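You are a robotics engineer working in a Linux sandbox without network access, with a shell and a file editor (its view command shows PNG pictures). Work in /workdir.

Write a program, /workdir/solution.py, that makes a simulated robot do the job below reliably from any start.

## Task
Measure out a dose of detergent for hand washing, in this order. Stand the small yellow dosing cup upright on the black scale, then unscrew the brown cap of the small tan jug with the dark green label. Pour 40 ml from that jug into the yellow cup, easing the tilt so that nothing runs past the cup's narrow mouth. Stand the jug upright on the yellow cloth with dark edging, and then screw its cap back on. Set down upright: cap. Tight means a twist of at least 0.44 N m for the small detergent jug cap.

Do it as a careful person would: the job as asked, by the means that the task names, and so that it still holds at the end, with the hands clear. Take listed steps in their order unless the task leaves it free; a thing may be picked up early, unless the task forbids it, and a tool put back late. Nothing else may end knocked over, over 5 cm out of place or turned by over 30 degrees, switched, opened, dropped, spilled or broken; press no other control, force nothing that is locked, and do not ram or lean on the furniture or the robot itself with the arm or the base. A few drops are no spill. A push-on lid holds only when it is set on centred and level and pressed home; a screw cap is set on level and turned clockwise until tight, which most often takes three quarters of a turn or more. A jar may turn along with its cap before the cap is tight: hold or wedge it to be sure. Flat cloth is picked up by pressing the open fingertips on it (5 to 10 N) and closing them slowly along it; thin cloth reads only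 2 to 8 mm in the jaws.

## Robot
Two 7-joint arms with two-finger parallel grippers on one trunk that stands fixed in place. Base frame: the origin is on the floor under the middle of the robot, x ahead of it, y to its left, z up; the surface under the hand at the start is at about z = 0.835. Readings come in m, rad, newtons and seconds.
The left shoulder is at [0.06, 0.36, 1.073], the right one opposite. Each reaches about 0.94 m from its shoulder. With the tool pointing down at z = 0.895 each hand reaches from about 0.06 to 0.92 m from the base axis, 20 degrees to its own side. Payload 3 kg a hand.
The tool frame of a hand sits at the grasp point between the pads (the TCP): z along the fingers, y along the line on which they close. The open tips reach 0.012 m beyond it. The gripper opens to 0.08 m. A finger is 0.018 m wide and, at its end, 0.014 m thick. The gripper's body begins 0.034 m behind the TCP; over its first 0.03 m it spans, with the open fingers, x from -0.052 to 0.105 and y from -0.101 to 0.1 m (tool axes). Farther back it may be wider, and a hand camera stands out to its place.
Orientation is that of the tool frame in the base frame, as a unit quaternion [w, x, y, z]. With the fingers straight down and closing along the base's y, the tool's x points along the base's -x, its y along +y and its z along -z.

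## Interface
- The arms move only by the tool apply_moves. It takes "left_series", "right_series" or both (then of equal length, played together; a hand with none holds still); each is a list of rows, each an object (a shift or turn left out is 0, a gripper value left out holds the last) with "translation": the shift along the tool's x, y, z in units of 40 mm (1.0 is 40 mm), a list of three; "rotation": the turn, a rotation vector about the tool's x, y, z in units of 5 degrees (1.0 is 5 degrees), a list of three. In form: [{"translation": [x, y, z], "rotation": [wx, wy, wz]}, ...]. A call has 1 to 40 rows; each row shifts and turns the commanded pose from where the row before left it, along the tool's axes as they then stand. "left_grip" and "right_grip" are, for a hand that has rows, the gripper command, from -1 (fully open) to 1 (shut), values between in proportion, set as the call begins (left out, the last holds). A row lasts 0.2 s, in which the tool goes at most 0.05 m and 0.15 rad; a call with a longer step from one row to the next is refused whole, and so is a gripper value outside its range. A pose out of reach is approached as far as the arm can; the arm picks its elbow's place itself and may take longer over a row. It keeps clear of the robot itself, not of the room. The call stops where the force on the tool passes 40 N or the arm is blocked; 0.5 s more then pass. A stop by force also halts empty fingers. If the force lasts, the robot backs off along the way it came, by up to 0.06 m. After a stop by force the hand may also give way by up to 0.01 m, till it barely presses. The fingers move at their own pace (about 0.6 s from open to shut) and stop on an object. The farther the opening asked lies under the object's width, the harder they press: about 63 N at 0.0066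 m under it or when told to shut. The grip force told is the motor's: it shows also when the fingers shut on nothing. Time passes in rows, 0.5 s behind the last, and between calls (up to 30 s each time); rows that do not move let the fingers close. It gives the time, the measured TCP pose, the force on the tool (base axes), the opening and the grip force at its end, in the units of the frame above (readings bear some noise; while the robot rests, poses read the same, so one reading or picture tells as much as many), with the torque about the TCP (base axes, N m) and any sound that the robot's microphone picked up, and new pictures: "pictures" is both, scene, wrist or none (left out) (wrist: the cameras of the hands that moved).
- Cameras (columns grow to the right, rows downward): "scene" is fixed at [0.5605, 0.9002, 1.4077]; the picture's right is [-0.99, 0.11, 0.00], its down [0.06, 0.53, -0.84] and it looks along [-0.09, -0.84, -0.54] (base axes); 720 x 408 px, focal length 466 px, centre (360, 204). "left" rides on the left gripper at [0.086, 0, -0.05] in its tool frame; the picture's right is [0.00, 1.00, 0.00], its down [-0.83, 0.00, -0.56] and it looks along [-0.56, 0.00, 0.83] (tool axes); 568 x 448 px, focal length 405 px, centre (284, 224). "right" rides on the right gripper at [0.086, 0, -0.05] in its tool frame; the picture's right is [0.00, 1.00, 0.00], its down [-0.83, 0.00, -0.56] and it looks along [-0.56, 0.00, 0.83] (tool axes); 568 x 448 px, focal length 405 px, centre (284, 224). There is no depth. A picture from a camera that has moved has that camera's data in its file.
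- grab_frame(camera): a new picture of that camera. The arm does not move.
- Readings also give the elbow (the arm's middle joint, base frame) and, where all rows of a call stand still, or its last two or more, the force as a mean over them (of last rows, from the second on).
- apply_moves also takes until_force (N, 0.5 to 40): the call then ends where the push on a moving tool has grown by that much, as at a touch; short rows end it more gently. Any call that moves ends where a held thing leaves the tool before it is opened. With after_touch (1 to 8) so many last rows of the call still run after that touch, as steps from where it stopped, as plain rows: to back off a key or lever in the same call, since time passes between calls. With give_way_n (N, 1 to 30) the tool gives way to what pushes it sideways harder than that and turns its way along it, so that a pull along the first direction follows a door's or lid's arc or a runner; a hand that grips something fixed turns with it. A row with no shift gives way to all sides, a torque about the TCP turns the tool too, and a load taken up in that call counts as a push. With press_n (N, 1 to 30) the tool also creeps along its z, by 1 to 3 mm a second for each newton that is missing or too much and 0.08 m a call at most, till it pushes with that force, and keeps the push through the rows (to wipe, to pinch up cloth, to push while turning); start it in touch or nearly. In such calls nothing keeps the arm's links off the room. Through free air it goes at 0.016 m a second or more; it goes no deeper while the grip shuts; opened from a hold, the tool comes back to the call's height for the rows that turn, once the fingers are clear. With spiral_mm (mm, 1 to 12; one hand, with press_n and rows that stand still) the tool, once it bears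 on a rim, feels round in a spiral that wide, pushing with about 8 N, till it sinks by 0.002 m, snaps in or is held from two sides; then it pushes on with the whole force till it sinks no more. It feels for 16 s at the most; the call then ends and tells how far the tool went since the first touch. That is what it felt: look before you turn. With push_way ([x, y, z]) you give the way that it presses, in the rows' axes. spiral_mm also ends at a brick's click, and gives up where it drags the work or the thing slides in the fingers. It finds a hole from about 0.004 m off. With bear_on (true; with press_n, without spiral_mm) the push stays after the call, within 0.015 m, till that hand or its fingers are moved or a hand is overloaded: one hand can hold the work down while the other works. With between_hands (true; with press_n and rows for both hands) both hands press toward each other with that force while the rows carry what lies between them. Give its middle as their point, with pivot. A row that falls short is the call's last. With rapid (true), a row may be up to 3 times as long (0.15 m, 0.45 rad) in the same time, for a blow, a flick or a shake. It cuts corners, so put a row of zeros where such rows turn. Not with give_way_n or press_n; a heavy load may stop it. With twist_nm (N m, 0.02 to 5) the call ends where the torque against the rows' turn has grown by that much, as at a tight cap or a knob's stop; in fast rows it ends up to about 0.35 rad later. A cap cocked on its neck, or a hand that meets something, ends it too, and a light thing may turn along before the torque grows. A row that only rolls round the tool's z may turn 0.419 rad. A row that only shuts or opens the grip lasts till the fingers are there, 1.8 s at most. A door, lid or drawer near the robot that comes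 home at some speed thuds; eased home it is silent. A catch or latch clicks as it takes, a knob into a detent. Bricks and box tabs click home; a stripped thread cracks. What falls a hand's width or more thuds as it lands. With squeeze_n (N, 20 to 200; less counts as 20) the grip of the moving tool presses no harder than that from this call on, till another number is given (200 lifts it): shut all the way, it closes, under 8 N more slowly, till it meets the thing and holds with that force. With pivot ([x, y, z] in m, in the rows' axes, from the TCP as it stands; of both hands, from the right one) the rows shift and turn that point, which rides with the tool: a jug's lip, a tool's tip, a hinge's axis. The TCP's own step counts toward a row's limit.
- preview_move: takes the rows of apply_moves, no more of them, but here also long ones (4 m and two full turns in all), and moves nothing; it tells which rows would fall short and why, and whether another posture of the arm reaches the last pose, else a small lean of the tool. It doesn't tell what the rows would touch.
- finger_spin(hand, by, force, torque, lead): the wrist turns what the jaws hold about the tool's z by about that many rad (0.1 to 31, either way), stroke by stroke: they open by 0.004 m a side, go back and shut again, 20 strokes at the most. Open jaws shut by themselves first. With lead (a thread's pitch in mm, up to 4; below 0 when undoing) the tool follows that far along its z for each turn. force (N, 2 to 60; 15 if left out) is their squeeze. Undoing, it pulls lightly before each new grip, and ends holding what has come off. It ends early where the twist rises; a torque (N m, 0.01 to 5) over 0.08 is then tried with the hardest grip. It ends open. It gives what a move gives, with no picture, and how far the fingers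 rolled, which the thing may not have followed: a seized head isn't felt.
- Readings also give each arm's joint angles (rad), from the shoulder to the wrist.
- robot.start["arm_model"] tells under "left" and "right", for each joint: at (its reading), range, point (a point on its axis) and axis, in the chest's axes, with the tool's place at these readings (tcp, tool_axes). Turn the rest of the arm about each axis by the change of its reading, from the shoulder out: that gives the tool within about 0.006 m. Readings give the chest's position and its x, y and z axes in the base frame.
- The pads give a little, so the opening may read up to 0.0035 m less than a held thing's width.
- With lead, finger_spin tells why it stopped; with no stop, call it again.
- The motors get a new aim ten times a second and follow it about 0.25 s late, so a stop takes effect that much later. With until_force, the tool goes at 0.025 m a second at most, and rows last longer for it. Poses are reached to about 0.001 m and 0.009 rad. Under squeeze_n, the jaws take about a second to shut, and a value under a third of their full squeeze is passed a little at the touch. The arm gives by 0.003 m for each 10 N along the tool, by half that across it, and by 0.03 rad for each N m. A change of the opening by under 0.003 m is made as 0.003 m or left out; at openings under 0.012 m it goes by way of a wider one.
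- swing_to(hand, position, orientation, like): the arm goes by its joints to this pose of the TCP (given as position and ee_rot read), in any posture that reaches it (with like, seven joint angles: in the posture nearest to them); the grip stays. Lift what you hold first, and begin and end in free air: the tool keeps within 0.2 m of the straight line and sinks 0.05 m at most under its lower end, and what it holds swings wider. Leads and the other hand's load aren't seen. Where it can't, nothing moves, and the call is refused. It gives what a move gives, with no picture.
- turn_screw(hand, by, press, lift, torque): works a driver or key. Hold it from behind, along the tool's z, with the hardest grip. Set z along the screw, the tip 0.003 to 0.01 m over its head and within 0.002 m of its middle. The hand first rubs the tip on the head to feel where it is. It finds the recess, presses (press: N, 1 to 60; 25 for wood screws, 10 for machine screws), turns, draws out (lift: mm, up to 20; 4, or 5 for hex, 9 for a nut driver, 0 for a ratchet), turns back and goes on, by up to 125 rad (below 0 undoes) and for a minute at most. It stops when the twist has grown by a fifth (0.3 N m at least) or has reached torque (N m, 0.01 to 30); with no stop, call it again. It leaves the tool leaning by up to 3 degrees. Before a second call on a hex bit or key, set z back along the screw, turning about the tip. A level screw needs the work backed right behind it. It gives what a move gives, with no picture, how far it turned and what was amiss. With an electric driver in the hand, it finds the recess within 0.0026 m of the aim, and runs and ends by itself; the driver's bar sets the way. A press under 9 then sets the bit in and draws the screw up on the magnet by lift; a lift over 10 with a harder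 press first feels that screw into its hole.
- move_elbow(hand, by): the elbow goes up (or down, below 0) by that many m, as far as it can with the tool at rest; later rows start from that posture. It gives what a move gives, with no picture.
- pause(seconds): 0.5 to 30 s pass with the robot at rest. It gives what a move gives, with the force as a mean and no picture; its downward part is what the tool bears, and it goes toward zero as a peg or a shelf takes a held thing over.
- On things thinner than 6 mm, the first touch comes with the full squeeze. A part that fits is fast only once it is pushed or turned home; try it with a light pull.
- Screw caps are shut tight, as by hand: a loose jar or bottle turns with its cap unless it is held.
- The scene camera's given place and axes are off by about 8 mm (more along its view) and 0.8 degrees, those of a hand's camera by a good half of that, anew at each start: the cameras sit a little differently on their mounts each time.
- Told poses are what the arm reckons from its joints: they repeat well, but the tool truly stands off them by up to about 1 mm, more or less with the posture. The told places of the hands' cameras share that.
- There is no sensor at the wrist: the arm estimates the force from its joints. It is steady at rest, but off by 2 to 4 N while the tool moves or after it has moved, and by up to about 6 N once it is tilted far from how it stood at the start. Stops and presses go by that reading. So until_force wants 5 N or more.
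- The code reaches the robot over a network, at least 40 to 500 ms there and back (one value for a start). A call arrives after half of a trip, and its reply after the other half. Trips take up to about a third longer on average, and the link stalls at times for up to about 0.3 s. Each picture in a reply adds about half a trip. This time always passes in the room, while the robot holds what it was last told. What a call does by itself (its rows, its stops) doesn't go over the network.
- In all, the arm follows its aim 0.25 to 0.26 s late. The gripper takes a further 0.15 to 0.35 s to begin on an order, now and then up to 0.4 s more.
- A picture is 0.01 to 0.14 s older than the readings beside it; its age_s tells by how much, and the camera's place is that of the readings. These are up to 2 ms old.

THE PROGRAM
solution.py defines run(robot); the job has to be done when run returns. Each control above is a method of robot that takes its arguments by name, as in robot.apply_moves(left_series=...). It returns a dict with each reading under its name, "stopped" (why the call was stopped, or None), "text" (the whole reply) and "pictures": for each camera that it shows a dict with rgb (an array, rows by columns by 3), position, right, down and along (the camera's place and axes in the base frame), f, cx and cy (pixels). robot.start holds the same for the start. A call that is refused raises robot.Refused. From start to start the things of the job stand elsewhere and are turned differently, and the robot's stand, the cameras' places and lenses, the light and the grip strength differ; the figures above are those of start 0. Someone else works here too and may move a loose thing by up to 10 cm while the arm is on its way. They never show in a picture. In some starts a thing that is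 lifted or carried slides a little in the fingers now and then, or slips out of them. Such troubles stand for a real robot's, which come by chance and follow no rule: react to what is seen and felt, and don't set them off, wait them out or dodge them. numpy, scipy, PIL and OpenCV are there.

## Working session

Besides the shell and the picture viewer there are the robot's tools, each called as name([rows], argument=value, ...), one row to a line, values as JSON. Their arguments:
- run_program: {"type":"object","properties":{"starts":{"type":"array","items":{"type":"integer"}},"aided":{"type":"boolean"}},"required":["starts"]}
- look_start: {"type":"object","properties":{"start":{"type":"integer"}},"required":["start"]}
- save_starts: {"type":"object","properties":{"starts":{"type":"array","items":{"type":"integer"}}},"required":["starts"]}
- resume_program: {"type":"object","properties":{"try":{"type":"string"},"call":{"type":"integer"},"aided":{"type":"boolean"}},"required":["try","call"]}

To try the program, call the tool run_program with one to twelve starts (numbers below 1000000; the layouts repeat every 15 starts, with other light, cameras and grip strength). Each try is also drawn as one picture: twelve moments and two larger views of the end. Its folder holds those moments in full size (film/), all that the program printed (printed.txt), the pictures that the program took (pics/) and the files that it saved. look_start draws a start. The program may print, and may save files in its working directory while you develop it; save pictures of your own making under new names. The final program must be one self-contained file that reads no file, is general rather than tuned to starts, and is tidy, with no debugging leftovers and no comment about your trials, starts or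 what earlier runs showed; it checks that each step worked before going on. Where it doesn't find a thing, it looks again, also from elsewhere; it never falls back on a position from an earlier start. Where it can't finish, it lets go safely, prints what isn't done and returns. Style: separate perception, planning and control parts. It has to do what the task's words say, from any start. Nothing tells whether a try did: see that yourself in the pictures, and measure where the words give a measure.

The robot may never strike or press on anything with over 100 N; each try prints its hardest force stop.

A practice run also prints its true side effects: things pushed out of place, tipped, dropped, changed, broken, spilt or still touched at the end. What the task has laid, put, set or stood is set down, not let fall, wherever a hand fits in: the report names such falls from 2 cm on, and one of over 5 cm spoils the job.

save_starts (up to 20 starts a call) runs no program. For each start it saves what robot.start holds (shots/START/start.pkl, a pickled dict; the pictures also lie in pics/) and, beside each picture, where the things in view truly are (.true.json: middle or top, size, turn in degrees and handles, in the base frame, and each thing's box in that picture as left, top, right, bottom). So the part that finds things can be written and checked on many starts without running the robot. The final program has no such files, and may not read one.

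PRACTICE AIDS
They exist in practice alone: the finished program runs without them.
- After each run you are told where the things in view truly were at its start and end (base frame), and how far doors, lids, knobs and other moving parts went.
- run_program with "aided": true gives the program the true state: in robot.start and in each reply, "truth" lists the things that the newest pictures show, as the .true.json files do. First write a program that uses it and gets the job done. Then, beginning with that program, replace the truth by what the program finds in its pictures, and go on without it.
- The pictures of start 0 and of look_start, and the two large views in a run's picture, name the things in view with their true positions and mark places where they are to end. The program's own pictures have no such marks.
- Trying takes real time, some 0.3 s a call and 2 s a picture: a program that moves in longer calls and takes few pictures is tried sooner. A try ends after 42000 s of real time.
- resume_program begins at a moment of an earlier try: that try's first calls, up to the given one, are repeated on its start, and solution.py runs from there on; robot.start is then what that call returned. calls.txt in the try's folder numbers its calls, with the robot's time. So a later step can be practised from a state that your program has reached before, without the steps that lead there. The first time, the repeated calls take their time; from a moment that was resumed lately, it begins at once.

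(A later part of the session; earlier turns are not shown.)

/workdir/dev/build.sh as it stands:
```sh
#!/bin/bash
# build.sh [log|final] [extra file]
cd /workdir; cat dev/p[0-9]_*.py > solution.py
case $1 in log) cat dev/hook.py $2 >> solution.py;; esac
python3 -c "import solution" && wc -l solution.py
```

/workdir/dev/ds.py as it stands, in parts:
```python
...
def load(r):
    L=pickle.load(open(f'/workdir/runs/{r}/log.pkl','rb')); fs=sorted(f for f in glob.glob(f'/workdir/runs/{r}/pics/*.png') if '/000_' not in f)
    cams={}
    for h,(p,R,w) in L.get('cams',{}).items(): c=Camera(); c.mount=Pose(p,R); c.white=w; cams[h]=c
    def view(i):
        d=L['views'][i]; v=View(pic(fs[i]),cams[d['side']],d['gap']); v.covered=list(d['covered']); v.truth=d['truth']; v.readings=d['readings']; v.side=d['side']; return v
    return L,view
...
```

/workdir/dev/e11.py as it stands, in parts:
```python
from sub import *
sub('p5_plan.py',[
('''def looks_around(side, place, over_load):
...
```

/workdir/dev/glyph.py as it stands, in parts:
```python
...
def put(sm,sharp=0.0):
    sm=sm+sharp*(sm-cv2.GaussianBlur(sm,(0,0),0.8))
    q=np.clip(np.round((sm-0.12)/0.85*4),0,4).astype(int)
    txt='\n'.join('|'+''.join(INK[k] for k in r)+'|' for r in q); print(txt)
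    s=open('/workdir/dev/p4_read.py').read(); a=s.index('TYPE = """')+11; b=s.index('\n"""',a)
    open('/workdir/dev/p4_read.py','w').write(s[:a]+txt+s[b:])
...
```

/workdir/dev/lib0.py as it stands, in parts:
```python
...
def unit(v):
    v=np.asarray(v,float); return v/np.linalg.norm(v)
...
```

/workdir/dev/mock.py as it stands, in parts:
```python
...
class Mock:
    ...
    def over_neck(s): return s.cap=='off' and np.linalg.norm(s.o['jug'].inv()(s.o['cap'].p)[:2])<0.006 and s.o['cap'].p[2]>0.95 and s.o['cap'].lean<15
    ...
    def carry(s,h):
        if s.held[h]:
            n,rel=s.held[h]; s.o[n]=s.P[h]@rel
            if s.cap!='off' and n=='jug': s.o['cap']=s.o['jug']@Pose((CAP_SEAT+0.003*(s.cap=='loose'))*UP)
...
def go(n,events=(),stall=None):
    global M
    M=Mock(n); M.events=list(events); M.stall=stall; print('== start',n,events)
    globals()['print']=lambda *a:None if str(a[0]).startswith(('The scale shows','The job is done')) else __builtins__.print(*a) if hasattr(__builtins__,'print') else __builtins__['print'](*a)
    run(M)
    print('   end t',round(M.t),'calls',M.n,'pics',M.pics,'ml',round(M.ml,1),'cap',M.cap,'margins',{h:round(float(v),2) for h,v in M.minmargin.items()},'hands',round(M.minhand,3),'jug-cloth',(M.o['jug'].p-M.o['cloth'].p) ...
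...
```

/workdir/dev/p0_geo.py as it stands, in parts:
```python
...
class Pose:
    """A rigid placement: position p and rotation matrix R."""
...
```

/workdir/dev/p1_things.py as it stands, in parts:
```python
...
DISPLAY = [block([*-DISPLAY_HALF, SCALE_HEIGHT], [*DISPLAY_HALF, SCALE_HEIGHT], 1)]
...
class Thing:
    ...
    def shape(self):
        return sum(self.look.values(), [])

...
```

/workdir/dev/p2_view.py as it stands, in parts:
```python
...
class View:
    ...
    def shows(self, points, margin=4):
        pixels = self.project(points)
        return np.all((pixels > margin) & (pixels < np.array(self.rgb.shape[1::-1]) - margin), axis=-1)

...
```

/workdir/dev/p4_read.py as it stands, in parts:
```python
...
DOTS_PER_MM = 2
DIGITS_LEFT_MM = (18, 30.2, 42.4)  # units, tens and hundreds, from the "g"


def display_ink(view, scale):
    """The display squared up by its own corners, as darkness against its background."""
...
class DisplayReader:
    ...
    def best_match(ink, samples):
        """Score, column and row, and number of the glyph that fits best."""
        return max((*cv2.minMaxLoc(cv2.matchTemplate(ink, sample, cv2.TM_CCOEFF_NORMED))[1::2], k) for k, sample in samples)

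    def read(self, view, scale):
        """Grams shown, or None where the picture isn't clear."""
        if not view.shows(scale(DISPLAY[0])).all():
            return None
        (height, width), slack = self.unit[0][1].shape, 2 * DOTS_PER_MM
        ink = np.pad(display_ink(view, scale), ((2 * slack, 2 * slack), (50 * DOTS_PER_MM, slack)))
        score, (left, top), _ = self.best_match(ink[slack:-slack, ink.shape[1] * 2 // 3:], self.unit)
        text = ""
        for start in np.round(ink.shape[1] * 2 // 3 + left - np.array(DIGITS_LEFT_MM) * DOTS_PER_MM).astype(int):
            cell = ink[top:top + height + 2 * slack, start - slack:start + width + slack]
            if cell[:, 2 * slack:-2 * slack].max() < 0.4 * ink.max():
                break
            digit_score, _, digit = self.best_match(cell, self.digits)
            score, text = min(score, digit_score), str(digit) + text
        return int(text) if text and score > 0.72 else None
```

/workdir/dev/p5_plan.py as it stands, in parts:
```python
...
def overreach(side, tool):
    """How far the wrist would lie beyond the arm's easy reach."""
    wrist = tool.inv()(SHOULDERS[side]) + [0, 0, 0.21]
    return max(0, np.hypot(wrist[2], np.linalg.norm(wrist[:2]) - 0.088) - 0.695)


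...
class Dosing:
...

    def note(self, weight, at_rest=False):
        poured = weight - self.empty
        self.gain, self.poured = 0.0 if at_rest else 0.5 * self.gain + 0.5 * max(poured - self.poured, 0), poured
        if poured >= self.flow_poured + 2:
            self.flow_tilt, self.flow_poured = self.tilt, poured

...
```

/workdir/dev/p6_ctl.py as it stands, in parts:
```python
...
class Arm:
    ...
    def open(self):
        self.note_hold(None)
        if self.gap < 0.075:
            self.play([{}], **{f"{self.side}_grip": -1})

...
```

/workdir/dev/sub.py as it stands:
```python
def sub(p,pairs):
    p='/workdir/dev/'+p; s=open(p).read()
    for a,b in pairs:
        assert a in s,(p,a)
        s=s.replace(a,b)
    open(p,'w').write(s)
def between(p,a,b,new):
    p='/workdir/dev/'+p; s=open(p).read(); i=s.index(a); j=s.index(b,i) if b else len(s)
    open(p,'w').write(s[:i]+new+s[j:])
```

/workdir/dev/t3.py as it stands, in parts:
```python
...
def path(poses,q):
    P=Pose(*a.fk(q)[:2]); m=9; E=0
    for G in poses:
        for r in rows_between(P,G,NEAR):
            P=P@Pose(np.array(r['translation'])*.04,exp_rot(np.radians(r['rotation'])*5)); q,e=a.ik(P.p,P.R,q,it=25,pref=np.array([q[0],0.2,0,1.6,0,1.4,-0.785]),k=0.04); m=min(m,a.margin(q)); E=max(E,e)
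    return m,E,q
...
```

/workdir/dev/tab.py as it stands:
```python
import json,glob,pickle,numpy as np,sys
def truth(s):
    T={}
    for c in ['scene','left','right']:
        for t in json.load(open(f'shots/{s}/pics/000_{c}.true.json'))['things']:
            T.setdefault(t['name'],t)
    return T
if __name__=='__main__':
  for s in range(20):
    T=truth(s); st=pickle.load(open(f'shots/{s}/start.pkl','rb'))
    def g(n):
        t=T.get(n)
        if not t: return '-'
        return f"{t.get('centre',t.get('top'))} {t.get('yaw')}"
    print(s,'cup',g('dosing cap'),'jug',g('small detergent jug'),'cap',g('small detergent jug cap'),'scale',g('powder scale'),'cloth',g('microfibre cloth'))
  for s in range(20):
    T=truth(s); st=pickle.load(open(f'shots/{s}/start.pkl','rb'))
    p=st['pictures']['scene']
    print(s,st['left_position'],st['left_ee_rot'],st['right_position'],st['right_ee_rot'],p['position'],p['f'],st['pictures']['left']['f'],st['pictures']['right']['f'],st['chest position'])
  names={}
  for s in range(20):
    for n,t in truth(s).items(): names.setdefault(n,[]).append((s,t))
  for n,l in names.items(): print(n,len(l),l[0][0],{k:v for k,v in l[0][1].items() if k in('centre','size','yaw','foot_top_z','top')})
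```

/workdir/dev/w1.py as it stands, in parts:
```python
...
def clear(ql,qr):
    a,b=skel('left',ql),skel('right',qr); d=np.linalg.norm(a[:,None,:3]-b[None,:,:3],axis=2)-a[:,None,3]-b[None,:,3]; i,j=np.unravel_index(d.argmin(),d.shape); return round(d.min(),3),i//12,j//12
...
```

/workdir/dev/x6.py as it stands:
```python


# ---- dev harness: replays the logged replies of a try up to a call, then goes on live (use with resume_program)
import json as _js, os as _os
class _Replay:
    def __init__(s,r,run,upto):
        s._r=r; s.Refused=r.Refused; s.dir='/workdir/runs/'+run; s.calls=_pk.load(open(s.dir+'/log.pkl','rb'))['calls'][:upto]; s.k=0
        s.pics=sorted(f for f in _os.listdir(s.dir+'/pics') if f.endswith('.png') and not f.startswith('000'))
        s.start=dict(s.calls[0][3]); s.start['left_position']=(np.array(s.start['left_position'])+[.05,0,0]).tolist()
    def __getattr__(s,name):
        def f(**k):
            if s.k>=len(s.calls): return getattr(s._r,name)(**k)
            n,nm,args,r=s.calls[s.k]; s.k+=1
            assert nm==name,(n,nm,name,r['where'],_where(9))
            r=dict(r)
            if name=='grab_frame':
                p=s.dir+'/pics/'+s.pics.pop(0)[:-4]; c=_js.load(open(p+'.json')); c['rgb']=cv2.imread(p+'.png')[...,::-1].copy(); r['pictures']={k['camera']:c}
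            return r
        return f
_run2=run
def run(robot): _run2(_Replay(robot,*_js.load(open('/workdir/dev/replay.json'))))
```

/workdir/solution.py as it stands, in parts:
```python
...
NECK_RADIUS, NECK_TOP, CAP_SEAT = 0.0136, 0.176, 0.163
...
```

resume_program(try="036_start46", call=232, aided=true)

```text
start 46: the program crashed; ended at 336 s after 0 calls; force stops 0; side effects: small detergent/cap is still touched; picture: runs/037_start46/film.png
truly, at the start (base frame, m): dosing cap middle [0.494, 0.303, 0.864], turned 105.0 degrees; powder scale pan top [0.498, 0.45, 0.853], turned -90.0 degrees; small detergent jug middle [0.448, 0.195, 0.923], turned -164.0 degrees; microfibre cloth middle [0.501, 0.03, 0.844], its own corners [[0.449, -0.021, 0.838], [0.615, 0.006, 0.841], [0.555, 0.101, 0.839], [0.391, 0.08, 0.838]], 45% lying open; spray can cap middle [0.472, -0.142, 0.968], turned 70.0 degrees; face mist nozzle middle [0.472, -0.142, 0.964], slid to -0.0 (shut 0.0, open 0.004); small detergent jug cap middle [0.466, 0.2, 1.019], turned -164.0 degrees; detergent jug cap middle [0.427, -0.312, 1.076], turned -97.0 degrees; spray can middle [0.472, -0.142, 0.895], turned 70.0 degrees; spray bottle trigger middle [0.783, 0.136, 1.06], turned to -0.0 degrees (shut 0.0, open 20.0); powder scale tare button middle [0.394, 0.395, 0.854], slid to -0.0 (shut 0.0, open 0.002); powder scale middle [0.48, 0.45, 0.844], turned -90.0 degrees; spray bottle middle [0.77, 0.17, 0.97], turned 110.0 degrees; soap bar middle [0.75, 0.075, 0.848], turned -10.0 degrees
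truly, at the end (base frame, m): dosing cap middle [0.497, 0.449, 0.882], turned 164.0 degrees; powder scale pan top [0.498, 0.45, 0.853], turned -90.0 degrees; small detergent jug middle [0.489, 0.018, 0.935], turned -70.0 degrees; microfibre cloth middle [0.501, 0.03, 0.843], its own corners [[0.45, -0.022, 0.838], [0.615, 0.006, 0.841], [0.556, 0.099, 0.839], [0.391, 0.078, 0.838]], 45% lying open; detergent jug cap middle [0.427, -0.312, 1.076], turned -97.0 degrees; spray can cap middle [0.472, -0.142, 0.968], turned 70.0 degrees; face mist nozzle middle [0.472, -0.142, 0.964], slid to -0.0 (shut 0.0, open 0.004); spray can middle [0.472, -0.142, 0.895], turned 70.0 degrees; spray bottle trigger middle [0.783, 0.136, 1.06], turned to -0.0 degrees (shut 0.0, open 20.0); big detergent jug middle [0.423, -0.341, 0.952], turned -97.0 degrees; sponge middle [0.64, 0.25, 0.851]; spray bottle middle [0.77, 0.17, 0.97], turned 110.0 degrees; soap bar middle [0.75, 0.075, 0.848], turned -10.0 degrees; wax tin middle [0.694, 0.28, 0.848], turned -90.0 degrees; powder scale tare button middle [0.394, 0.395, 0.854], slid to -0.0 (shut 0.0, open 0.002); wax tin middle [0.682, 0.345, 0.848], turned -90.0 degrees
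truly, parts that move: face mist nozzle slides from 0 (shut) to 4 (open) mm: -0 at the start, -0 to -0 on the way, -0 at the end; spray bottle trigger turns from 0 (shut) to 20 (open) degrees: -0 at the start, -0 to -0 on the way, -0 at the end; powder scale tare button slides from 0 (shut) to 2 (open) mm: -0 at the start, -0 to -0 on the way, -0 at the end; hand wash bottle pump slides from 0 (shut) to 13 (open) mm: -0 at the start, -0 to -0 on the way, -0 at the end; wax warmer dial turns from 0 (shut) to 120 (open) degrees: 0 at the start, 0 to 0 on the way, 0 at the end; make-up drawer slides from 0 (shut) to 608 (open) mm: 0 at the start, 0 to 0 on the way, 0 at the end
steps []
Traceback (most recent call last):
  File "solution.py", line 1935, in run
    def run(robot): _run2(_Replay(robot,*_js.load(open('/workdir/dev/replay.json'))))
                    ~~~~~^^^^^^^^^^^^^^^^^^^^^^^^^^^^^^^^^^^^^^^^^^^^^^^^^^^^^^^^^^^^
  File "solution.py", line 1913, in run
    try: _run(_R)
         ~~~~^^^^
  File "solution.py", line 1838, in run
    if not job.attempt(step):
           ~~~~~~~~~~~^^^^^^
  File "solution.py", line 1908, in _atth
    r=_att(self,step); _LOG.setdefault('steps',[]).append((step.__name__,_R.n,_R.t)); return r
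  File "solution.py", line 1807, in attempt
    step()
    ~~~~^^
  File "solution.py", line 1685, in survey
    own = [arm.look_from(camera_at(*spot)) for spot in OVERVIEW[arm.side]]
           ~~~~~~~~~~~~~^^^^^^^^^^^^^^^^^^
  File "solution.py", line 1232, in look_from
    return self.look()
           ~~~~~~~~~^^
  File "solution.py", line 1872, in _lookh
    v=_look(self); v.id=self._id; v.truth=self.robot.truth
  File "solution.py", line 1220, in look
    view = View(self.robot.grab_frame(camera=self.side)["pictures"][self.side], self.camera, self.gap)
                ~~~~~~~~~~~~~~~~~~~~~^^^^^^^^^^^^^^^^^^
  File "solution.py", line 1862, in f
    r=getattr(s._r,name)(**k); s.n+=1; s.t=r.get('t',s.t)
  File "solution.py", line 1931, in f
    p=f"{s.dir}/pics/{n:03d}_{k['camera']}"; c=_js.load(open(p+'.json')); c['rgb']=cv2.imread(p+'.png')[...,::-1].copy(); r['pictures']={k['camera']:c}
                                                        ~~~~^^^^^^^^^^^
FileNotFoundError: [Errno 2] No such file or directory: '/workdir/runs/036_start46/pics/005_right.json'
```

```bash
cd /workdir/dev; python3 - <<'EOF'
from sub import *
sub('x6.py',[('''p=f"{s.dir}/pics/{n:03d}_{k['camera']}"''','''p=s.dir+'/pics/'+s.pics.pop(0)[:-4]'''),("; s.k=0\n","; s.k=0\n        s.pics=sorted(f for f in _os.listdir(s.dir+'/pics') if f.endswith('.png') and not f.startswith('000'))\n")])
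EOF
./build.sh log dev/x6.py; cd /tmp; python3 - <<'EOF'
import sys; sys.path.insert(0,'/workdir')
import solution as S
class R:
    class Refused(Exception): pass
    def __getattr__(s,n): print('LIVE',n); raise SystemExit
S.run(R())
EOF
```

```text
1936 solution.py
  none: confirm CAP_LOOK v 91 ['jug_onto_cloth', 'look_at_neck'] None
LIVE grab_frame
steps [(20, 30), (37, 67), (67, 141), (75, 163), (207, 278), (224, 317)]
```

```bash
cd /workdir; ls -ld --time-style=full-iso runs/03[5-7]* runs/036_start4*/{solution.py,printed.txt,film.png,log.pkl} runs/037*/*
```

```text
drwxr-xr-x 4 agent agent    4096 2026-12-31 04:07:06.772808816 +0000 runs/035_start36
drwxr-xr-x 4 agent agent    4096 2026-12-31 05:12:16.704995735 +0000 runs/036_start45
-rw-r--r-- 1 agent agent 1633931 1970-01-01 00:00:00.000000000 +0000 runs/036_start45/film.png
-rw-r--r-- 1 agent agent  419628 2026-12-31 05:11:59.820994928 +0000 runs/036_start45/log.pkl
-rw-r--r-- 1 agent agent     264 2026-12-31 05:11:59.820994928 +0000 runs/036_start45/printed.txt
-rw-r--r-- 1 agent agent   90818 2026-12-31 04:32:22.993215465 +0000 runs/036_start45/solution.py
drwxr-xr-x 4 agent agent    4096 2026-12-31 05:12:33.564996541 +0000 runs/036_start46
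-rw-r--r-- 1 agent agent 1511005 1970-01-01 00:00:00.000000000 +0000 runs/036_start46/film.png
-rw-r--r-- 1 agent agent  418560 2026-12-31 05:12:16.822175443 +0000 runs/036_start46/log.pkl
-rw-r--r-- 1 agent agent     431 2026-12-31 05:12:16.822175443 +0000 runs/036_start46/printed.txt
-rw-r--r-- 1 agent agent   90818 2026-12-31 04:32:23.145814833 +0000 runs/036_start46/solution.py
drwxr-xr-x 4 agent agent    4096 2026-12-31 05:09:34.124987963 +0000 runs/036_start47
-rw-r--r-- 1 agent agent 1647212 1970-01-01 00:00:00.000000000 +0000 runs/036_start47/film.png
-rw-r--r-- 1 agent agent  443239 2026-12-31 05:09:18.548987218 +0000 runs/036_start47/log.pkl
-rw-r--r-- 1 agent agent     308 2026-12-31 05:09:18.548987218 +0000 runs/036_start47/printed.txt
-rw-r--r-- 1 agent agent   90818 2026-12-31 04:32:22.847979109 +0000 runs/036_start47/solution.py
drwxr-xr-x 3 agent agent    4096 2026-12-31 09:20:41.041708256 +0000 runs/037_start46
-rw-r--r-- 1 agent agent    5263 1970-01-01 00:00:00.000000000 +0000 runs/037_start46/calls.txt
drwxr-xr-x 2 agent agent    4096 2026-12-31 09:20:41.033708255 +0000 runs/037_start46/film
-rw-r--r-- 1 agent agent 1535351 1970-01-01 00:00:00.000000000 +0000 runs/037_start46/film.png
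-rw-r--r-- 1 agent agent    3703 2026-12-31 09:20:02.783245488 +0000 runs/037_start46/log.pkl
-rw-r--r-- 1 agent agent    1868 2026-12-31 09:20:02.783245488 +0000 runs/037_start46/printed.txt
-rw-r--r-- 1 agent agent   92370 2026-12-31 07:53:56.889109898 +0000 runs/037_start46/solution.py
```

```bash
cd /workdir/dev; cat mock.py; cat m5.py; cat flt.py; cat t18.py; cat rd.py
```

```text
# offline logic/reach check with a kinematic stand-in for the robot.  mock.py [-f seed_count] N...
import sys
import kin as K
exec(open('/workdir/dev/ds.py').read())
class Refused(Exception): pass
SH={'cup':CUP,'cap':CAP,'jug':JUG}; SOL={n:solid(s,0.006) for n,s in SH.items()}
HSUB=HAND[::3]
class Mock:
    Refused=Refused
    def __init__(s,n,seed=None):
        s.o=start_poses(n); s.o['cap']=s.o['jug'].raised(CAP_SEAT); s.cap='tight'
        st=pickle.load(open(f'/workdir/shots/{n%15}/start.pkl','rb'))
        s.k={h:K.Arm(h) for h in('left','right')}; s.q={h:np.array(st[h+'_joint angles']) for h in s.k}
        s.P={h:Pose(st[h+'_position'],Rotation.from_quat(np.roll(st[h+'_ee_rot'],-1)).as_matrix()) for h in s.k}
        for h in s.k: s.q[h],_=s.k[h].ik(s.P[h].p,s.P[h].R,s.q[h])
        s.gap={h:0.08 for h in s.k}; s.held={h:None for h in s.k}; s.t=0; s.n=0; s.ml=0; s.onset=74; s.minmargin={h:9 for h in s.k}; s.minhand=9; s.said=set()
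        s.rng=np.random.default_rng(seed); s.events=[]; s.heldrows={}
        s.start=s.reply(None)
    def say(s,*a):
        key=(a[0],tuple(where()))
        if key not in s.said: s.said.add(key); print('   MOCK',*a,where())
    def reply(s,stopped,**k):
        r={'t':round(s.t,1),'stopped':stopped,'text':'',**k}
        for h in s.k:
            r[h+'_position']=s.P[h].p.copy(); r[h+'_ee_rot']=np.roll(Rotation.from_matrix(s.P[h].R).as_quat(),1); r[h+'_finger_gap']=s.gap[h]; r[h+'_joint angles']=s.q[h].copy(); r[h+'_elbow']=s.k[h].fk(s.q[h])[2][3]
            r[h+'_contact_force']=r[h+'_mean force']=r[h+'_torque']=np.zeros(3)
        return r
    def support(s,p):
        if np.all(np.abs(s.o['scale'].inv()(p)[:2]-[SCALE_MIDDLE,0])<SCALE_HALF): return COUNTER_Z+SCALE_HEIGHT
        return COUNTER_Z+0.012*(np.linalg.norm((p-s.o['cloth'].p)[:2])<0.07)
    def over_neck(s): return s.cap=='off' and np.linalg.norm(s.o['jug'].inv()(s.o['cap'].p)[:2])<0.006 and s.o['cap'].p[2]>0.95 and s.o['cap'].lean<15
    def tick(s,dt):
        s.t+=dt
        if s.cap=='off' and s.o['jug'].lean>30:
            ex=s.o['jug'].lean-s.onset-s.ml/7
            st=getattr(s,'stall',None)
            if st and s.ml>=st[0]:
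                if s.o['jug'].lean<s.onset+s.ml/7+st[1]: ex=0
                else: s.stall=None; s.onset-=1.5
            if ex>0:
                if np.linalg.norm((s.o['jug'](POUR_POINT)-s.o['cup'].p)[:2])>0.02: s.say('SPILL')
                s.ml+=min(dt*0.7,1)*ex*7
    def carry(s,h):
        if s.held[h]:
            n,rel=s.held[h]; s.o[n]=s.P[h]@rel
            if s.cap!='off' and n=='jug': s.o['cap']=s.o['jug']@Pose((CAP_SEAT+0.003*(s.cap=='loose'))*UP)
    def step(s,h,P,q):
        pref=np.array([q[0],0.2,0,1.6,0,1.4,-0.785])
        return s.k[h].ik(P.p,P.R,q,it=25,pref=pref,k=0.04)
    def rest(s,n,lean=None,shift=(0,0),yaw=None):
        p=s.o[n]; mid=p(np.vstack(SH[n]).mean(0)) if n!='jug' else p.p; mid=mid+[*shift,0]
        if lean is None: lean=0 if p.lean<(35 if n!='cup' else 25) else 180 if p.lean>150 else {'cup':86,'cap':97,'jug':90}[n]
        if yaw is None: yaw=p.yaw if lean in(0,180) else bearing(p.R[:,2])
        s.o[n]=standing(mid,s.support(mid),yaw)@TH[n].resting_at(lean)
        if n=='jug' and s.cap!='off': s.o['cap']=s.o['jug']@Pose((CAP_SEAT+0.003*(s.cap=='loose'))*UP)
    def setgrip(s,h,g):
        if g>0.9 and not s.held[h]:
            P=s.P[h]; s.gap[h]=0.0
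            for n,pt,w,tol in(('cup',.035*UP,.0543,.03),('cap',.03*UP,.0296,.022),('jug',SIDE_GRIP.p,.0608,.025),('jug',.172*UP,.029,.01)):
                if np.linalg.norm(s.o[n](pt)-P.p)<tol:
                    if n=='cap' and s.cap=='tight' and not s.held['left' if h=='right' else 'right']: n='jug'
                    s.gap[h]=w; s.held[h]=(n,P.inv()@s.o[n]); break
        elif g<0.9:
            s.gap[h]=0.04*(1-g)
            if s.held[h]:
                n=s.held[h][0]; s.held[h]=None
                if n=='cap' and s.over_neck(): s.cap='loose'; s.o['cap']=s.o['jug']@Pose((CAP_SEAT+.003)*UP)
                elif not(n=='cap' and s.cap!='off'):
                    pts=s.o[n](np.vstack(SH[n])); fall=pts[:,2].min()-s.support(s.o[n].p)
                    if fall>0.006 or s.o[n].lean>6: s.say('dropped',n,round(fall,3),'lean',round(s.o[n].lean))
                    s.rest(n)
    def collide(s,h):
        H=s.P[h](HSUB)
        a,b=(s.P[x](HAND[::7]) for x in s.k); d=cKDTree(a).query(b)[0].min(); s.minhand=min(s.minhand,d)
        if d<0.02: s.say('hands near',round(d,3))
        if H[:,2].min()>1.12: return
        if s.P[h](HAND)[:,2].min()<COUNTER_Z: s.say('hand in counter')
        loc=s.o['scale'].inv()(H)
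        if np.any(np.all(np.abs(loc[:,:2]-[SCALE_MIDDLE,0])<SCALE_HALF,1)&(loc[:,2]<SCALE_HEIGHT)): s.say('hand in scale')
        mine=s.held[h] and s.held[h][0]
        for n in SH:
            if n==mine or (s.cap!='off' and {n,mine}=={'jug','cap'}): continue
            T=cKDTree(s.o[n](SOL[n])); d=T.query(H,distance_upper_bound=0.02)[0].min()
            if d<0.005: s.say('hand hits '+n,round(d,3))
            if mine and {n,mine}!={'jug','cap'} or mine=='jug' and s.cap=='off' and not s.held['right']:
                d=T.query(s.o[mine](SOL[mine]),distance_upper_bound=0.02)[0].min()
                if d<0.008: s.say(mine+' hits '+n,round(d,3))
        if mine=='jug':
            loc=s.o['scale'].inv()(s.o['jug'](SOL['jug']))
            if np.any(np.all(np.abs(loc[:,:2]-[SCALE_MIDDLE,0])<SCALE_HALF+.003,1)&(loc[:,2]<SCALE_HEIGHT+0.008)): s.say('jug hits scale')
    def trouble(s,h):
        for ev in list(s.events):
            if ev[0]=='slip' and s.held[h] and s.held[h][0]==ev[1] and not(ev[1]=='cap' and s.cap!='off'):
                n=ev[1]; s.heldrows[n]=s.heldrows.get(n,0)+1
                if s.heldrows[n]>=ev[2] and s.o[n].lean<20:
                    s.events.remove(ev); s.held[h]=None; s.gap[h]=0.0
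                    if n=='cap' and s.over_neck(): s.cap='loose'; s.o['cap']=s.o['jug']@Pose((CAP_SEAT+.003)*UP)
                    else: s.rest(n,*ev[3:])
                    print('   EVENT slip',n,s.o[n].p.round(2),round(s.o[n].lean),where()); return True
            if ev[0]=='move' and s.n>=ev[2] and not any(x and x[0]==ev[1] for x in s.held.values()):
                s.events.remove(ev); n=ev[1]; s.o[n]=s.o[n].shifted([*ev[3],0])
                if n in SH: s.rest(n)
                print('   EVENT move',n,s.o[n].p.round(2),where())
    def apply_moves(s,**k):
        s.n+=1; stopped=None
        for h in s.k:
            rows=k.get(h+'_series')
            if not rows: continue
            if len(rows)>40: raise Refused('rows')
            if h+'_grip' in k: s.setgrip(h,k[h+'_grip'])
            P=s.P[h]
            for r in rows:
                tr,ro=np.array(r.get('translation',[0,0,0]))*0.04,np.radians(r.get('rotation',[0,0,0]))*5
                if np.linalg.norm(tr)>0.0501 or np.linalg.norm(ro)>0.1501: s.say('long row'); raise Refused('long row')
                P=P@Pose(tr,exp_rot(ro)); s.q[h],e=s.step(h,P,s.q[h]); s.minmargin[h]=min(s.minmargin[h],s.k[h].margin(s.q[h]))
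                s.P[h]=P if e<2e-3 else Pose(*s.k[h].fk(s.q[h])[:2]); s.carry(h); s.tick(0.2); s.collide(h)
                if overreach(h,P)>0.018: s.say('STRETCHED',h,P.p.round(2),round(overreach(h,P),3))
                if s.trouble(h): stopped=f'({h} hand): the held thing left the tool'; break
                if s.held[h] and not(s.held[h][0]=='cap' and s.cap!='off'):
                    n=s.held[h][0]; p=s.o[n]; z=s.support(p.p); low=p(np.vstack(SH[n]))[:,2].min()
                    if n=='cap' and s.over_neck(): z=s.o['jug'].p[2]+CAP_SEAT+0.0034
                    if low<z-0.0005 and (P.R@tr)[2]<0:
                        if 'until_force' not in k: s.say('rammed',n)
                        s.P[h]=s.P[h].raised(z-low); s.carry(h); stopped='force'; break
            if e>2e-3: s.say('short',h,round(e,3),P.p.round(2),np.round(tool_angles(P)),s.q[h].round(1))
        s.tick(0.7)
        return s.reply(stopped)
    def move_elbow(s,**k): return s.reply(None)
    def pause(s,seconds): s.tick(seconds); return s.reply(None)
    def finger_spin(s,hand,by,**k):
        s.tick(15)
        if by<0:
            s.cap='off'; s.P[hand]=s.P[hand].raised(0.0034)@Pose(R=exp_rot((-3.3-s.q[hand][6])*UP)); s.q[hand][6]=-3.3; s.o['cap']=s.o['jug']@Pose((CAP_SEAT+0.0034)*UP); s.held[hand]=('cap',s.P[hand].inv()@s.o['cap'])
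            return s.reply('it has come off its thread and is still held',**{'fingers rolled':-7.2})
        s.cap='tight'; s.held[hand]=None; s.gap[hand]=0.045; s.o['cap']=s.o['jug']@Pose(CAP_SEAT*UP); s.P[hand]=s.P[hand].raised(-0.003)
        return s.reply('the twist at the wrist rose to the torque asked for',**{'fingers rolled':5.4})
    def grab_frame(s,camera):
        s.tick(0.5); C=s.P[camera]@CAMERA_ON_TOOL; s.pics=getattr(s,'pics',0)+1
        return {'pictures':{camera:dict(rgb=np.zeros((448,568,3),np.uint8),f=405,cx=284,cy=224,position=C.p,right=C.R[:,0],down=C.R[:,1],along=C.R[:,2])}}
import traceback
TH={'cup':Thing('cup',CUP_LOOK,side_lean=86),'cap':Thing('cap',CAP_LOOK,side_lean=97),'jug':Thing('jug',OPEN_JUG_LOOK)}
def where(): return [f'{f.name}:{f.lineno}' for f in traceback.extract_stack() if f.filename.endswith('p7_job.py') and f.name not in('run','attempt')][-3:]
def true(look):
    n={id(CUP_LOOK):'cup',id(CAP_LOOK):'cap',id(OPEN_JUG_LOOK):'jug',id(SHUT_JUG_LOOK):'jug',id(SCALE_LOOK):'scale'}[id(look)]
    return n,M.o[n]
def seen(views,look):
    n,t=true(look); pts=t(np.vstack([p for sh in look.values() for p in sh]))
    return max(v.shows(pts).mean() for v in views)
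def find(views,thing,around,radius):
    n,t=true(thing.look)
    if thing.look is SHUT_JUG_LOOK and M.cap=='off' or n=='cap' and M.cap!='off': return None
    return t if seen(views,thing.look)>0.3 and np.abs(t.p[:2]-np.array(around)[:2]).max()<radius else None
def confirm(views,look,pose,spread,*a,**k):
    n,t=true(look); sh=seen(views,look)
    if sh<0.45 and t.gap(pose)[0]<0.015: M.say('little seen',n,round(sh,2))
    if TH.get(n) and TH[n].is_round: t=Pose(t.p,exp_rot(swing_between(pose.R[:,2],t.R[:,2]))@pose.R)
    return t if t.gap(pose)[0]<0.018 and t.gap(pose)[1]<20 else None
def find_cloth(views,around,radius):
    c=M.o['cloth']; return Cloth(c(block([-.09,-.022,.009],[.05,.05,.009])))
def cloth_lies_there(views,cloth): return np.linalg.norm((find_cloth(0,0,0).p-cloth.p)[:2])<0.025
Camera.calibrate=lambda s,v:True
DisplayReader.__init__=lambda s:None
def _read(s,view,scale):
    return int(round(16+M.ml*1.05)) if view.shows(scale(DISPLAY[0])).all() and scale.gap(M.o['scale'])[0]<0.01 else None
DisplayReader.read=_read
def go(n,events=(),stall=None):
    global M
    M=Mock(n); M.events=list(events); M.stall=stall; print('== start',n,events)
    globals()['print']=lambda *a:None if str(a[0]).startswith(('The scale shows','The job is done')) else __builtins__.print(*a) if hasattr(__builtins__,'print') else __builtins__['print'](*a)
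    run(M)
    print('   end t',round(M.t),'calls',M.n,'pics',M.pics,'ml',round(M.ml,1),'cap',M.cap,'margins',{h:round(float(v),2) for h,v in M.minmargin.items()},'hands',round(M.minhand,3),'jug-cloth',(M.o['jug'].p-M.o['cloth'].p).round(3),'cup',(M.o['cup'].p-M.o['scale'](PAN_AT)).round(3),round(M.o['cup'].lean))
if __name__=='__main__':
    for n in map(int,sys.argv[1:]): go(n)
# m5.py first count : random troubles in the mock
import sys
args=sys.argv[1:]; sys.argv=sys.argv[:1]
exec(open('/workdir/dev/mock.py').read().replace("if __name__=='__main__'","if 0"))
_rest=Mock.rest
def rest(s,n,lean=None,shift=(0,0),yaw=None):
    p0=s.o[n]; rng=s.rng; sh=np.array(shift,float)
    for k in range(60):
        s.o[n]=p0; _rest(s,n,lean,sh,yaw); q=s.o[n].p; sc=s.o['scale'].inv()(q)
        if not np.any(shift) and lean is None: return
        edge=np.max(np.abs(sc[:2]-[SCALE_MIDDLE,0])-SCALE_HALF)
        ok=-0.03<sc[0]<0.2 and q[1]>s.o['cloth'].p[1]-0.1 and abs(edge)>(0.07 if n=='jug' else 0.035) and all(np.linalg.norm((q-s.o[m].p)[:2])>0.1 for m in('cup','jug','cap') if m!=n and not({m,n}=={'jug','cap'} and s.cap!='off') and not any(x and x[0]==m for x in s.held.values()))
        if ok or n=='jug' and not np.any(shift): return
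        sh=np.array(shift)+rng.normal(0,0.004*(k+1),2)
Mock.rest=rest
def case(i):
    r=np.random.default_rng(i); k=r.integers(10); d=lambda m:tuple(np.round(heading(r.uniform(0,360))[:2]*r.uniform(0.01,m),3).tolist()); yaw=int(r.integers(360))
    if k<2: ev=('slip','cup',int(r.integers(3,25)),int(r.choice([0,86,86,180])),d(0.06),yaw)
    elif k<6: ev=('slip','cap',int(r.integers(2,150)),int(r.choice([0,97,97,97,180])),d(0.2),yaw)
    elif k<7: ev=('slip','jug',int(r.integers(3,110)),0)
    else:
        n=str(r.choice(['cup','jug','jug','cap','cloth'])); ev=('move',n,int(r.integers(*{'cup':(12,16),'jug':(19,34),'cap':(45,135),'cloth':(10,130)}[n])),d(0.1))
    return int(r.integers(15)),[ev]
for i in (range(int(args[0]),int(args[0])+int(args[1])) if args[0]!='-' else map(int,args[1:])):
    sys.stdout.write('# %d '%i); sys.stdout.flush()
    try: go(*case(i))
    except Exception as e: print('CRASH',traceback.format_exc()[-600:])
import sys,re
t=''.join(open(f).read() for f in sys.argv[1:]); n=0
for b in t.split('# ')[1:]:
    n+=1; bad=any(w in b for w in('MOCK','Not done','CRASH')) or b.count('Trouble')>1
    if bad: print('# '+'\n'.join(l[:200] for l in re.sub(r'calls.*ml|margins.*hands','',b).strip().split('\n')))
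print(n,'cases')
exec(open('/workdir/dev/ds.py').read())
ims=[]
for run,sel in(('032_start41',slice(0,3)),('032_start33',slice(0,60,25))):
    L,view=load(run)
    for i,r,t,_,sc in L['reads'][sel]:
        ink=display_ink(view(i),Pose(*sc)); ims.append(cv2.resize((255-255*ink/ink.max()).astype(np.uint8),None,fx=4,fy=4))
        on=ink>0.5*ink.max(); cols=np.flatnonzero(np.diff(np.r_[0,on[:,:].any(0),0]))/2
        print(run,r,ink.shape,cols.tolist(),[(np.flatnonzero(on[:,int(2*a):int(2*b)].any(1))[[0,-1]]/2).tolist() for a,b in cols.reshape(-1,2)])
sheet(ims,W=1500)
import pickle,sys
L=pickle.load(open(f'/workdir/runs/{sys.argv[1]}/log.pkl','rb'))
print(' '.join(f'{round(t,1)}:{w}' for i,w,t,tt,_ in L['reads']))
```

```bash
cd /workdir/dev; cp p4_read.py /tmp/p4_old.py; python3 - <<'EOF'
from sub import *
sub('p4_read.py',[('DIGITS_LEFT_MM = (18, 30.2, 42.4)  # units, tens and hundreds, from the "g"\n','CELLS_LEFT_MM = (18, 30.2, 42.4, 54.6)  # of the digits and the sign, from the "g"\nTYPE_SIZES = (1, 0.835)  # a long text is shown smaller\n')])
between('p4_read.py','    def read(self, view, scale):',None,'''    def spell(self, ink):
        """The score of its worst glyph, and the number that is written in full-sized type."""
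        (height, width), slack = self.unit[0][1].shape, 2 * DOTS_PER_MM
        ink = np.pad(ink, ((2 * slack, 2 * slack), (60 * DOTS_PER_MM, slack)))
        last_part = ink.shape[1] - 38 * DOTS_PER_MM
        score, (left, top), _ = self.best_match(ink[slack:-slack, last_part:], self.unit)
        text, sign = "", 1
        for start in np.round(last_part + left - np.array(CELLS_LEFT_MM) * DOTS_PER_MM).astype(int):
            cell = ink[top:top + height + 2 * slack, start - slack:start + width + slack]
            inked_rows = np.sum(cell[:, 2 * slack:-2 * slack].max(1) > 0.4 * ink.max())
            if inked_rows < 4 * DOTS_PER_MM:
                sign = -1 if inked_rows else 1
                break
            digit_score, _, digit = self.best_match(cell, self.digits)
            score, text = min(score, digit_score), str(digit) + text
        return (score, sign * int(text)) if text else (0, 0)

    def read(self, view, scale):
        """Grams shown, or None where the picture isn't clear."""
        if not view.shows(scale(DISPLAY[0])).all():
            return None
        ink = display_ink(view, scale)
        score, grams = max(self.spell(cv2.resize(ink, None, fx=1 / size, fy=1 / size)) for size in TYPE_SIZES)
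        return grams if score > 0.72 else None
''')
EOF
cat > t20.py <<'EOF'
exec(open('/workdir/dev/ds.py').read())
R=DisplayReader(); n=0
for d in sorted(glob.glob('/workdir/runs/03[126]_start*')):
    run=os.path.basename(d)
    if not os.path.exists(d+'/log.pkl'): continue
    L,view=load(run); out=[]
    for i,r,t,_,sc in L.get('reads',[]):
        if len(sys.argv)>1 and n%int(sys.argv[1]) and r is not None: n+=1; continue
        n+=1; q=R.read(view(i),Pose(*sc))
        if q!=r: out.append((i,r,q))
    print(run,len(L.get('reads',[])),out)
EOF
time python3 t20.py
```

```text
031_start23 0 []
031_start25 0 []
031_start26 72 []
031_start28 65 []
031_start29 0 []
031_start30 68 []
031_start31 67 []
031_start32 68 []
032_start33 69 []
032_start34 74 []
032_start35 74 []
032_start36 0 []
032_start37 0 []
032_start38 64 []
032_start39 73 []
032_start40 68 []
032_start41 15 [(37, None, -427), (38, None, -427), (39, None, -427), (46, None, -427), (47, None, -427), (48, None, -427), (55, None, -427), (56, None, -427), (57, None, -427), (64, None, -427), (65, None, -427), (66, None, -427), (73, None, -427), (74, None, -427), (75, None, -427)]
032_start42 67 []
032_start43 0 []
032_start44 93 []
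036_start45 65 []
036_start46 65 []
036_start47 73 []
real	0m46.536s
user	0m43.109s
sys	0m1.040s
```

```bash
cd /workdir/dev; (OMP_NUM_THREADS=1 timeout 420 python3 m5.py 0 24 > /tmp/f1.txt 2>&1 &); OMP_NUM_THREADS=1 timeout 420 python3 m5.py 24 24 > /tmp/f2.txt 2>&1; sleep 5; python3 flt.py /tmp/f1.txt /tmp/f2.txt
```

```text
# 12 == start 14 [('slip', 'jug', 107, 0)]
   EVENT slip jug [0.46 0.65 0.84] 0 ['pour:432', 'tilt_to:240']
Trouble: the jug slipped out of the left hand
   MOCK hand hits jug 0.003 ['recover:503']
   MOCK jug hits scale ['pour:427', 'lift_jug_aside:230', 'hold_jug:215']
   MOCK jug hits scale ['pour:427', 'lift_jug_aside:233', 'carry_jug:227']
   end t 480  38.9 cap tight  0.024 jug-cloth [-0.015 -0.001  0.012] cup [0. 0. 0.] 0
# 14 == start 5 [('slip', 'cup', 17, 86, (-0.016, -0.051), 299)]
   EVENT slip cup [0.52 0.42 0.88] 86 ['cup_onto_scale:403', 'stand:174', 'set_down:160']
Trouble: the cup slipped out of the left hand
   MOCK dropped cup 0.0 lean 86 ['cup_onto_scale:403', 'stand:174', 'set_down:164']
   end t 497  38.9 cap tight  0.024 jug-cloth [-0.015 -0.001  0.012] cup [0. 0. 0.] 0
# 19 == start 6 [('slip', 'cap', 54, 180, (-0.003, 0.021), 151)]
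   EVENT slip cap [0.53 0.09 0.88] 180 ['screw_cap_on:468', 'cap_onto_jug:465', 'set_cap_on_neck:358']
Trouble: the cap slipped out of the left hand
   MOCK jug hits cap 0.006 ['lift_jug_aside:230', 'hold_jug:212', 'bring_jug_to:193']
   MOCK jug hits cap 0.003 ['lift_jug_aside:230', 'hold_jug:212', 'bring_jug_to:194']
   MOCK jug hits cap 0.006 ['jug_onto_cloth:439', 'lift_jug_aside:230', 'hold_jug:215']
   MOCK jug hits cap 0.007 ['jug_onto_cloth:439', 'lift_jug_aside:233', 'carry_jug:227']
   MOCK dropped cap 0.001 lean 124 ['stand_cap:420', 'stand:174', 'set_down:164']
   end t 600  38.9 cap tight  0.024 jug-cloth [-0.015 -0.001  0.012] cup [0. 0. 0.] 0
# 21 == start 4 [('slip', 'cap', 59, 97, (-0.007, -0.026), 281)]
   EVENT slip cap [ 0.42 -0.05  0.86] 97 ['screw_cap_on:468', 'cap_onto_jug:465', 'set_cap_on_neck:358']
Trouble: the cap slipped out of the left hand
   MOCK dropped cap 0.001 lean 97 ['stand_cap:420', 'stand:174', 'set_down:164']
   end t 612  38.9 cap tight  0.024 jug-cloth [-0.015 -0.001  0.012] cup [-0.  0.  0.] 0
# 29 == start 8 [('move', 'jug', 26, (-0.034, -0.004))]
   EVENT move jug [0.48 0.14 0.84] ['unscrew:408', 'hold_jug:212', 'bring_jug_to:188']
   MOCK hand hits cap 0.004 ['unscrew:408', 'hold_jug:212', 'bring_jug_to:188']
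Trouble: the left jaws shut to 0 mm, which isn't the jug
   end t 456  38.9 cap tight  0.024 jug-cloth [-0.015 -0.001  0.012] cup [0. 0. 0.] 0
# 34 == start 1 [('slip', 'cup', 5, 180, (0.002, 0.043), 1)]
   EVENT slip cup [0.49 0.33 0.89] 180 ['cup_onto_scale:403', 'stand:174', 'set_down:158']
Trouble: the cup slipped out of the left hand
   MOCK dropped cup 0.001 lean 110 ['cup_onto_scale:403', 'stand:174', 'set_down:164']
   end t 493  38.9 cap tight  0.024 jug-cloth [-0.015 -0.001  0.012] cup [0. 0. 0.] 0
# 38 == start 1 [('slip', 'cap', 49, 97, (-0.024, -0.128), 174)]
   EVENT slip cap [0.59 0.02 0.87] 97 ['screw_cap_on:468', 'cap_onto_jug:465', 'set_cap_on_neck:358']
Trouble: the cap slipped out of the left hand
   MOCK dropped cap 0.001 lean 10 ['stand_cap:420', 'stand:174', 'set_down:164']
   end t 549  38.9 cap tight  0.024 jug-cloth [-0.015 -0.001  0.012] cup [0. 0. 0.] 0
# 39 == start 11 [('move', 'jug', 27, (0.025, 0.028))]
   EVENT move jug [0.72 0.13 0.84] ['unscrew:408', 'hold_jug:212', 'bring_jug_to:188']
   MOCK hand hits cap 0.005 ['unscrew:408', 'hold_jug:212', 'bring_jug_to:188']
Trouble: the left jaws shut to 0 mm, which isn't the jug
   MOCK hand hits cap 0.004 ['recover:503']
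   end t 451  38.9 cap tight  0.024 jug-cloth [-0.015 -0.001  0.012] cup [0. 0. 0.] 0
# 40 == start 7 [('slip', 'cap', 5, 97, (0.02, -0.008), 262)]
   EVENT slip cap [0.48 0.2  1.  ] 0 ['unscrew:411', 'take_cap_off:334']
Trouble: the cap slipped out of the right hand
   MOCK hand in counter ['unscrew:416', 'set_down:160']
Trouble: the cap found nothing to stand on
Trouble: the cap found nothing to stand on
Trouble: the cap found nothing to stand on
Trouble: the cap found nothing to stand on
   MOCK hand in counter ['let_go:523', 'make_ready:42', 'make_way_for:38']
   MOCK hand in counter ['let_go:523', 'make_ready:44', 'set_down:160']
   MOCK hand in counter ['let_go:525']
Not done: unscrew the cap; set the cap down upright; pour 40 ml; stand the jug on the cloth; screw the cap back on; check the result.
   end t 199  0 cap loose  0.024 jug-cloth [-0.071  0.17   0.   ] cup [0. 0. 0.] 0
# 41 == start 11 [('slip', 'jug', 91, 0)]
   EVENT slip jug [0.46 0.6  0.84] 0 ['pour:432', 'tilt_to:240']
Trouble: the jug slipped out of the left hand
   MOCK hand hits jug 0.003 ['recover:503']
   MOCK jug hits scale ['pour:427', 'lift_jug_aside:230', 'hold_jug:215']
   MOCK jug hits scale ['pour:427', 'lift_jug_aside:233', 'carry_jug:227']
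   end t 478  38.9 cap tight  0.024 jug-cloth [-0.015 -0.001  0.012] cup [0. 0. 0.] 0
# 42 == start 3 [('slip', 'cup', 17, 86, (0.028, -0.035), 278)]
   EVENT slip cup [0.62 0.44 0.88] 86 ['cup_onto_scale:403', 'stand:174', 'set_down:160']
Trouble: the cup slipped out of the left hand
   MOCK hand hits cup 0.004 ['recover:503']
   MOCK dropped cup 0.0 lean 86 ['cup_onto_scale:403', 'stand:174', 'set_down:164']
   end t 495  38.9 cap tight  0.024 jug-cloth [-0.015 -0.001  0.012] cup [0. 0. 0.] 0
# 44 == start 3 [('slip', 'jug', 90, 0)]
   EVENT slip jug [0.51 0.6  0.84] 0 ['pour:432', 'tilt_to:240']
Trouble: the jug slipped out of the left hand
   MOCK hand hits jug 0.003 ['recover:503']
   MOCK jug hits scale ['pour:427', 'lift_jug_aside:230', 'hold_jug:215']
   MOCK jug hits scale ['pour:427', 'lift_jug_aside:233', 'carry_jug:227']
   end t 477  38.9 cap tight  0.024 jug-cloth [-0.015 -0.001  0.012] cup [-0.  0.  0.] 0
# 47 == start 1 [('slip', 'cup', 14, 180, (-0.015, 0.003), 267)]
   EVENT slip cup [0.48 0.44 0.91] 180 ['cup_onto_scale:403', 'stand:174', 'set_down:158']
Trouble: the cup slipped out of the left hand
   MOCK dropped cup 0.001 lean 110 ['cup_onto_scale:403', 'stand:174', 'set_down:164']
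   end t 496  38.9 cap tight  0.024 jug-cloth [-0.015 -0.001  0.012] cup [0. 0. 0.] 0
48 cases
```

```bash
cd /workdir/dev; python3 - <<'EOF'
from sub import *
sub('p5_plan.py',[('''    def note(self, weight, at_rest=False):
        poured =''','''    def note(self, weight, at_rest=False):
        if weight < self.empty - 5:  # the scale has been set to zero anew
            self.empty = weight - self.poured
        poured =''')])
sub('mock.py',[("                if overreach(h,P)>0.018","                if s.cap=='loose' and s.held[h] and s.held[h][0]=='cap' and s.o['cap'].p[2]>s.o['jug'].p[2]+CAP_SEAT+0.008: s.cap='off'\n                if overreach(h,P)>0.018"),
("z=s.o['jug'].p[2]+CAP_SEAT+0.0034\n","z=s.o['jug'].p[2]+(NECK_TOP if getattr(s,'rim',0)>0 else CAP_SEAT+0.0034)\n"),
("s.carry(h); stopped='force'; break","s.carry(h); stopped='force'; s.rim=getattr(s,'rim',0)-(n=='cap' and s.over_neck()); break")])
EOF
cat > /tmp/m7.py <<'EOF'
import sys; sys.path.insert(0,'/workdir/dev')
exec(open('/workdir/dev/mock.py').read().replace("if __name__=='__main__'","if 0"))
for n,rim in((3,4),(7,14),(11,16)):
    Mock.rim=rim; go(n)
EOF
OMP_NUM_THREADS=1 python3 /tmp/m7.py & OMP_NUM_THREADS=1 python3 m5.py - 40 > /tmp/f1.txt; wait; cat /tmp/f1.txt; ./build.sh final; python3 -m pyflakes ../solution.py 2>&1 | head
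```

```text
== start 3 ()
   end t 434 calls 181 pics 126 ml 38.9 cap tight margins {'left': 0.54, 'right': 0.45} hands 0.024 jug-cloth [-0.015 -0.001  0.012] cup [-0.  0.  0.] 0
== start 7 ()
Trouble: the cap doesn't go onto the neck
   end t 497 calls 214 pics 137 ml 38.9 cap tight margins {'left': 0.21, 'right': 0.45} hands 0.024 jug-cloth [-0.015 -0.001  0.012] cup [0. 0. 0.] 0
== start 11 ()
Trouble: the cap doesn't go onto the neck
   end t 502 calls 217 pics 137 ml 38.9 cap tight margins {'left': 0.26, 'right': 0.45} hands 0.024 jug-cloth [-0.015 -0.001  0.012] cup [0. 0. 0.] 0
# 40 == start 7 [('slip', 'cap', 5, 97, (0.02, -0.008), 262)]
   EVENT slip cap [0.48 0.2  1.  ] 0 ['unscrew:411', 'take_cap_off:334']
Trouble: the cap slipped out of the right hand
   end t 451 calls 185 pics 128 ml 38.9 cap tight margins {'left': 0.21, 'right': 0.45} hands 0.024 jug-cloth [-0.015 -0.001  0.012] cup [0. 0. 0.] 0
1859 solution.py
python3.13: No module named pyflakes
```

```bash
cd /workdir; cp solution.py dev/final_a.py; tail -5 solution.py
```

```text
        poured = job.dosing.poured / GRAMS_PER_ML
        print(f"The scale shows {job.dosing.poured} g more than with the empty cup: {poured:.1f} ml.")
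        if poured > DOSE_ML + DOSE_SLACK_ML:
            to_do[f"keep the dose to {DOSE_ML} ml"] = None
    print("Not done: " + "; ".join(to_do) + "." if to_do else "The job is done.")
```

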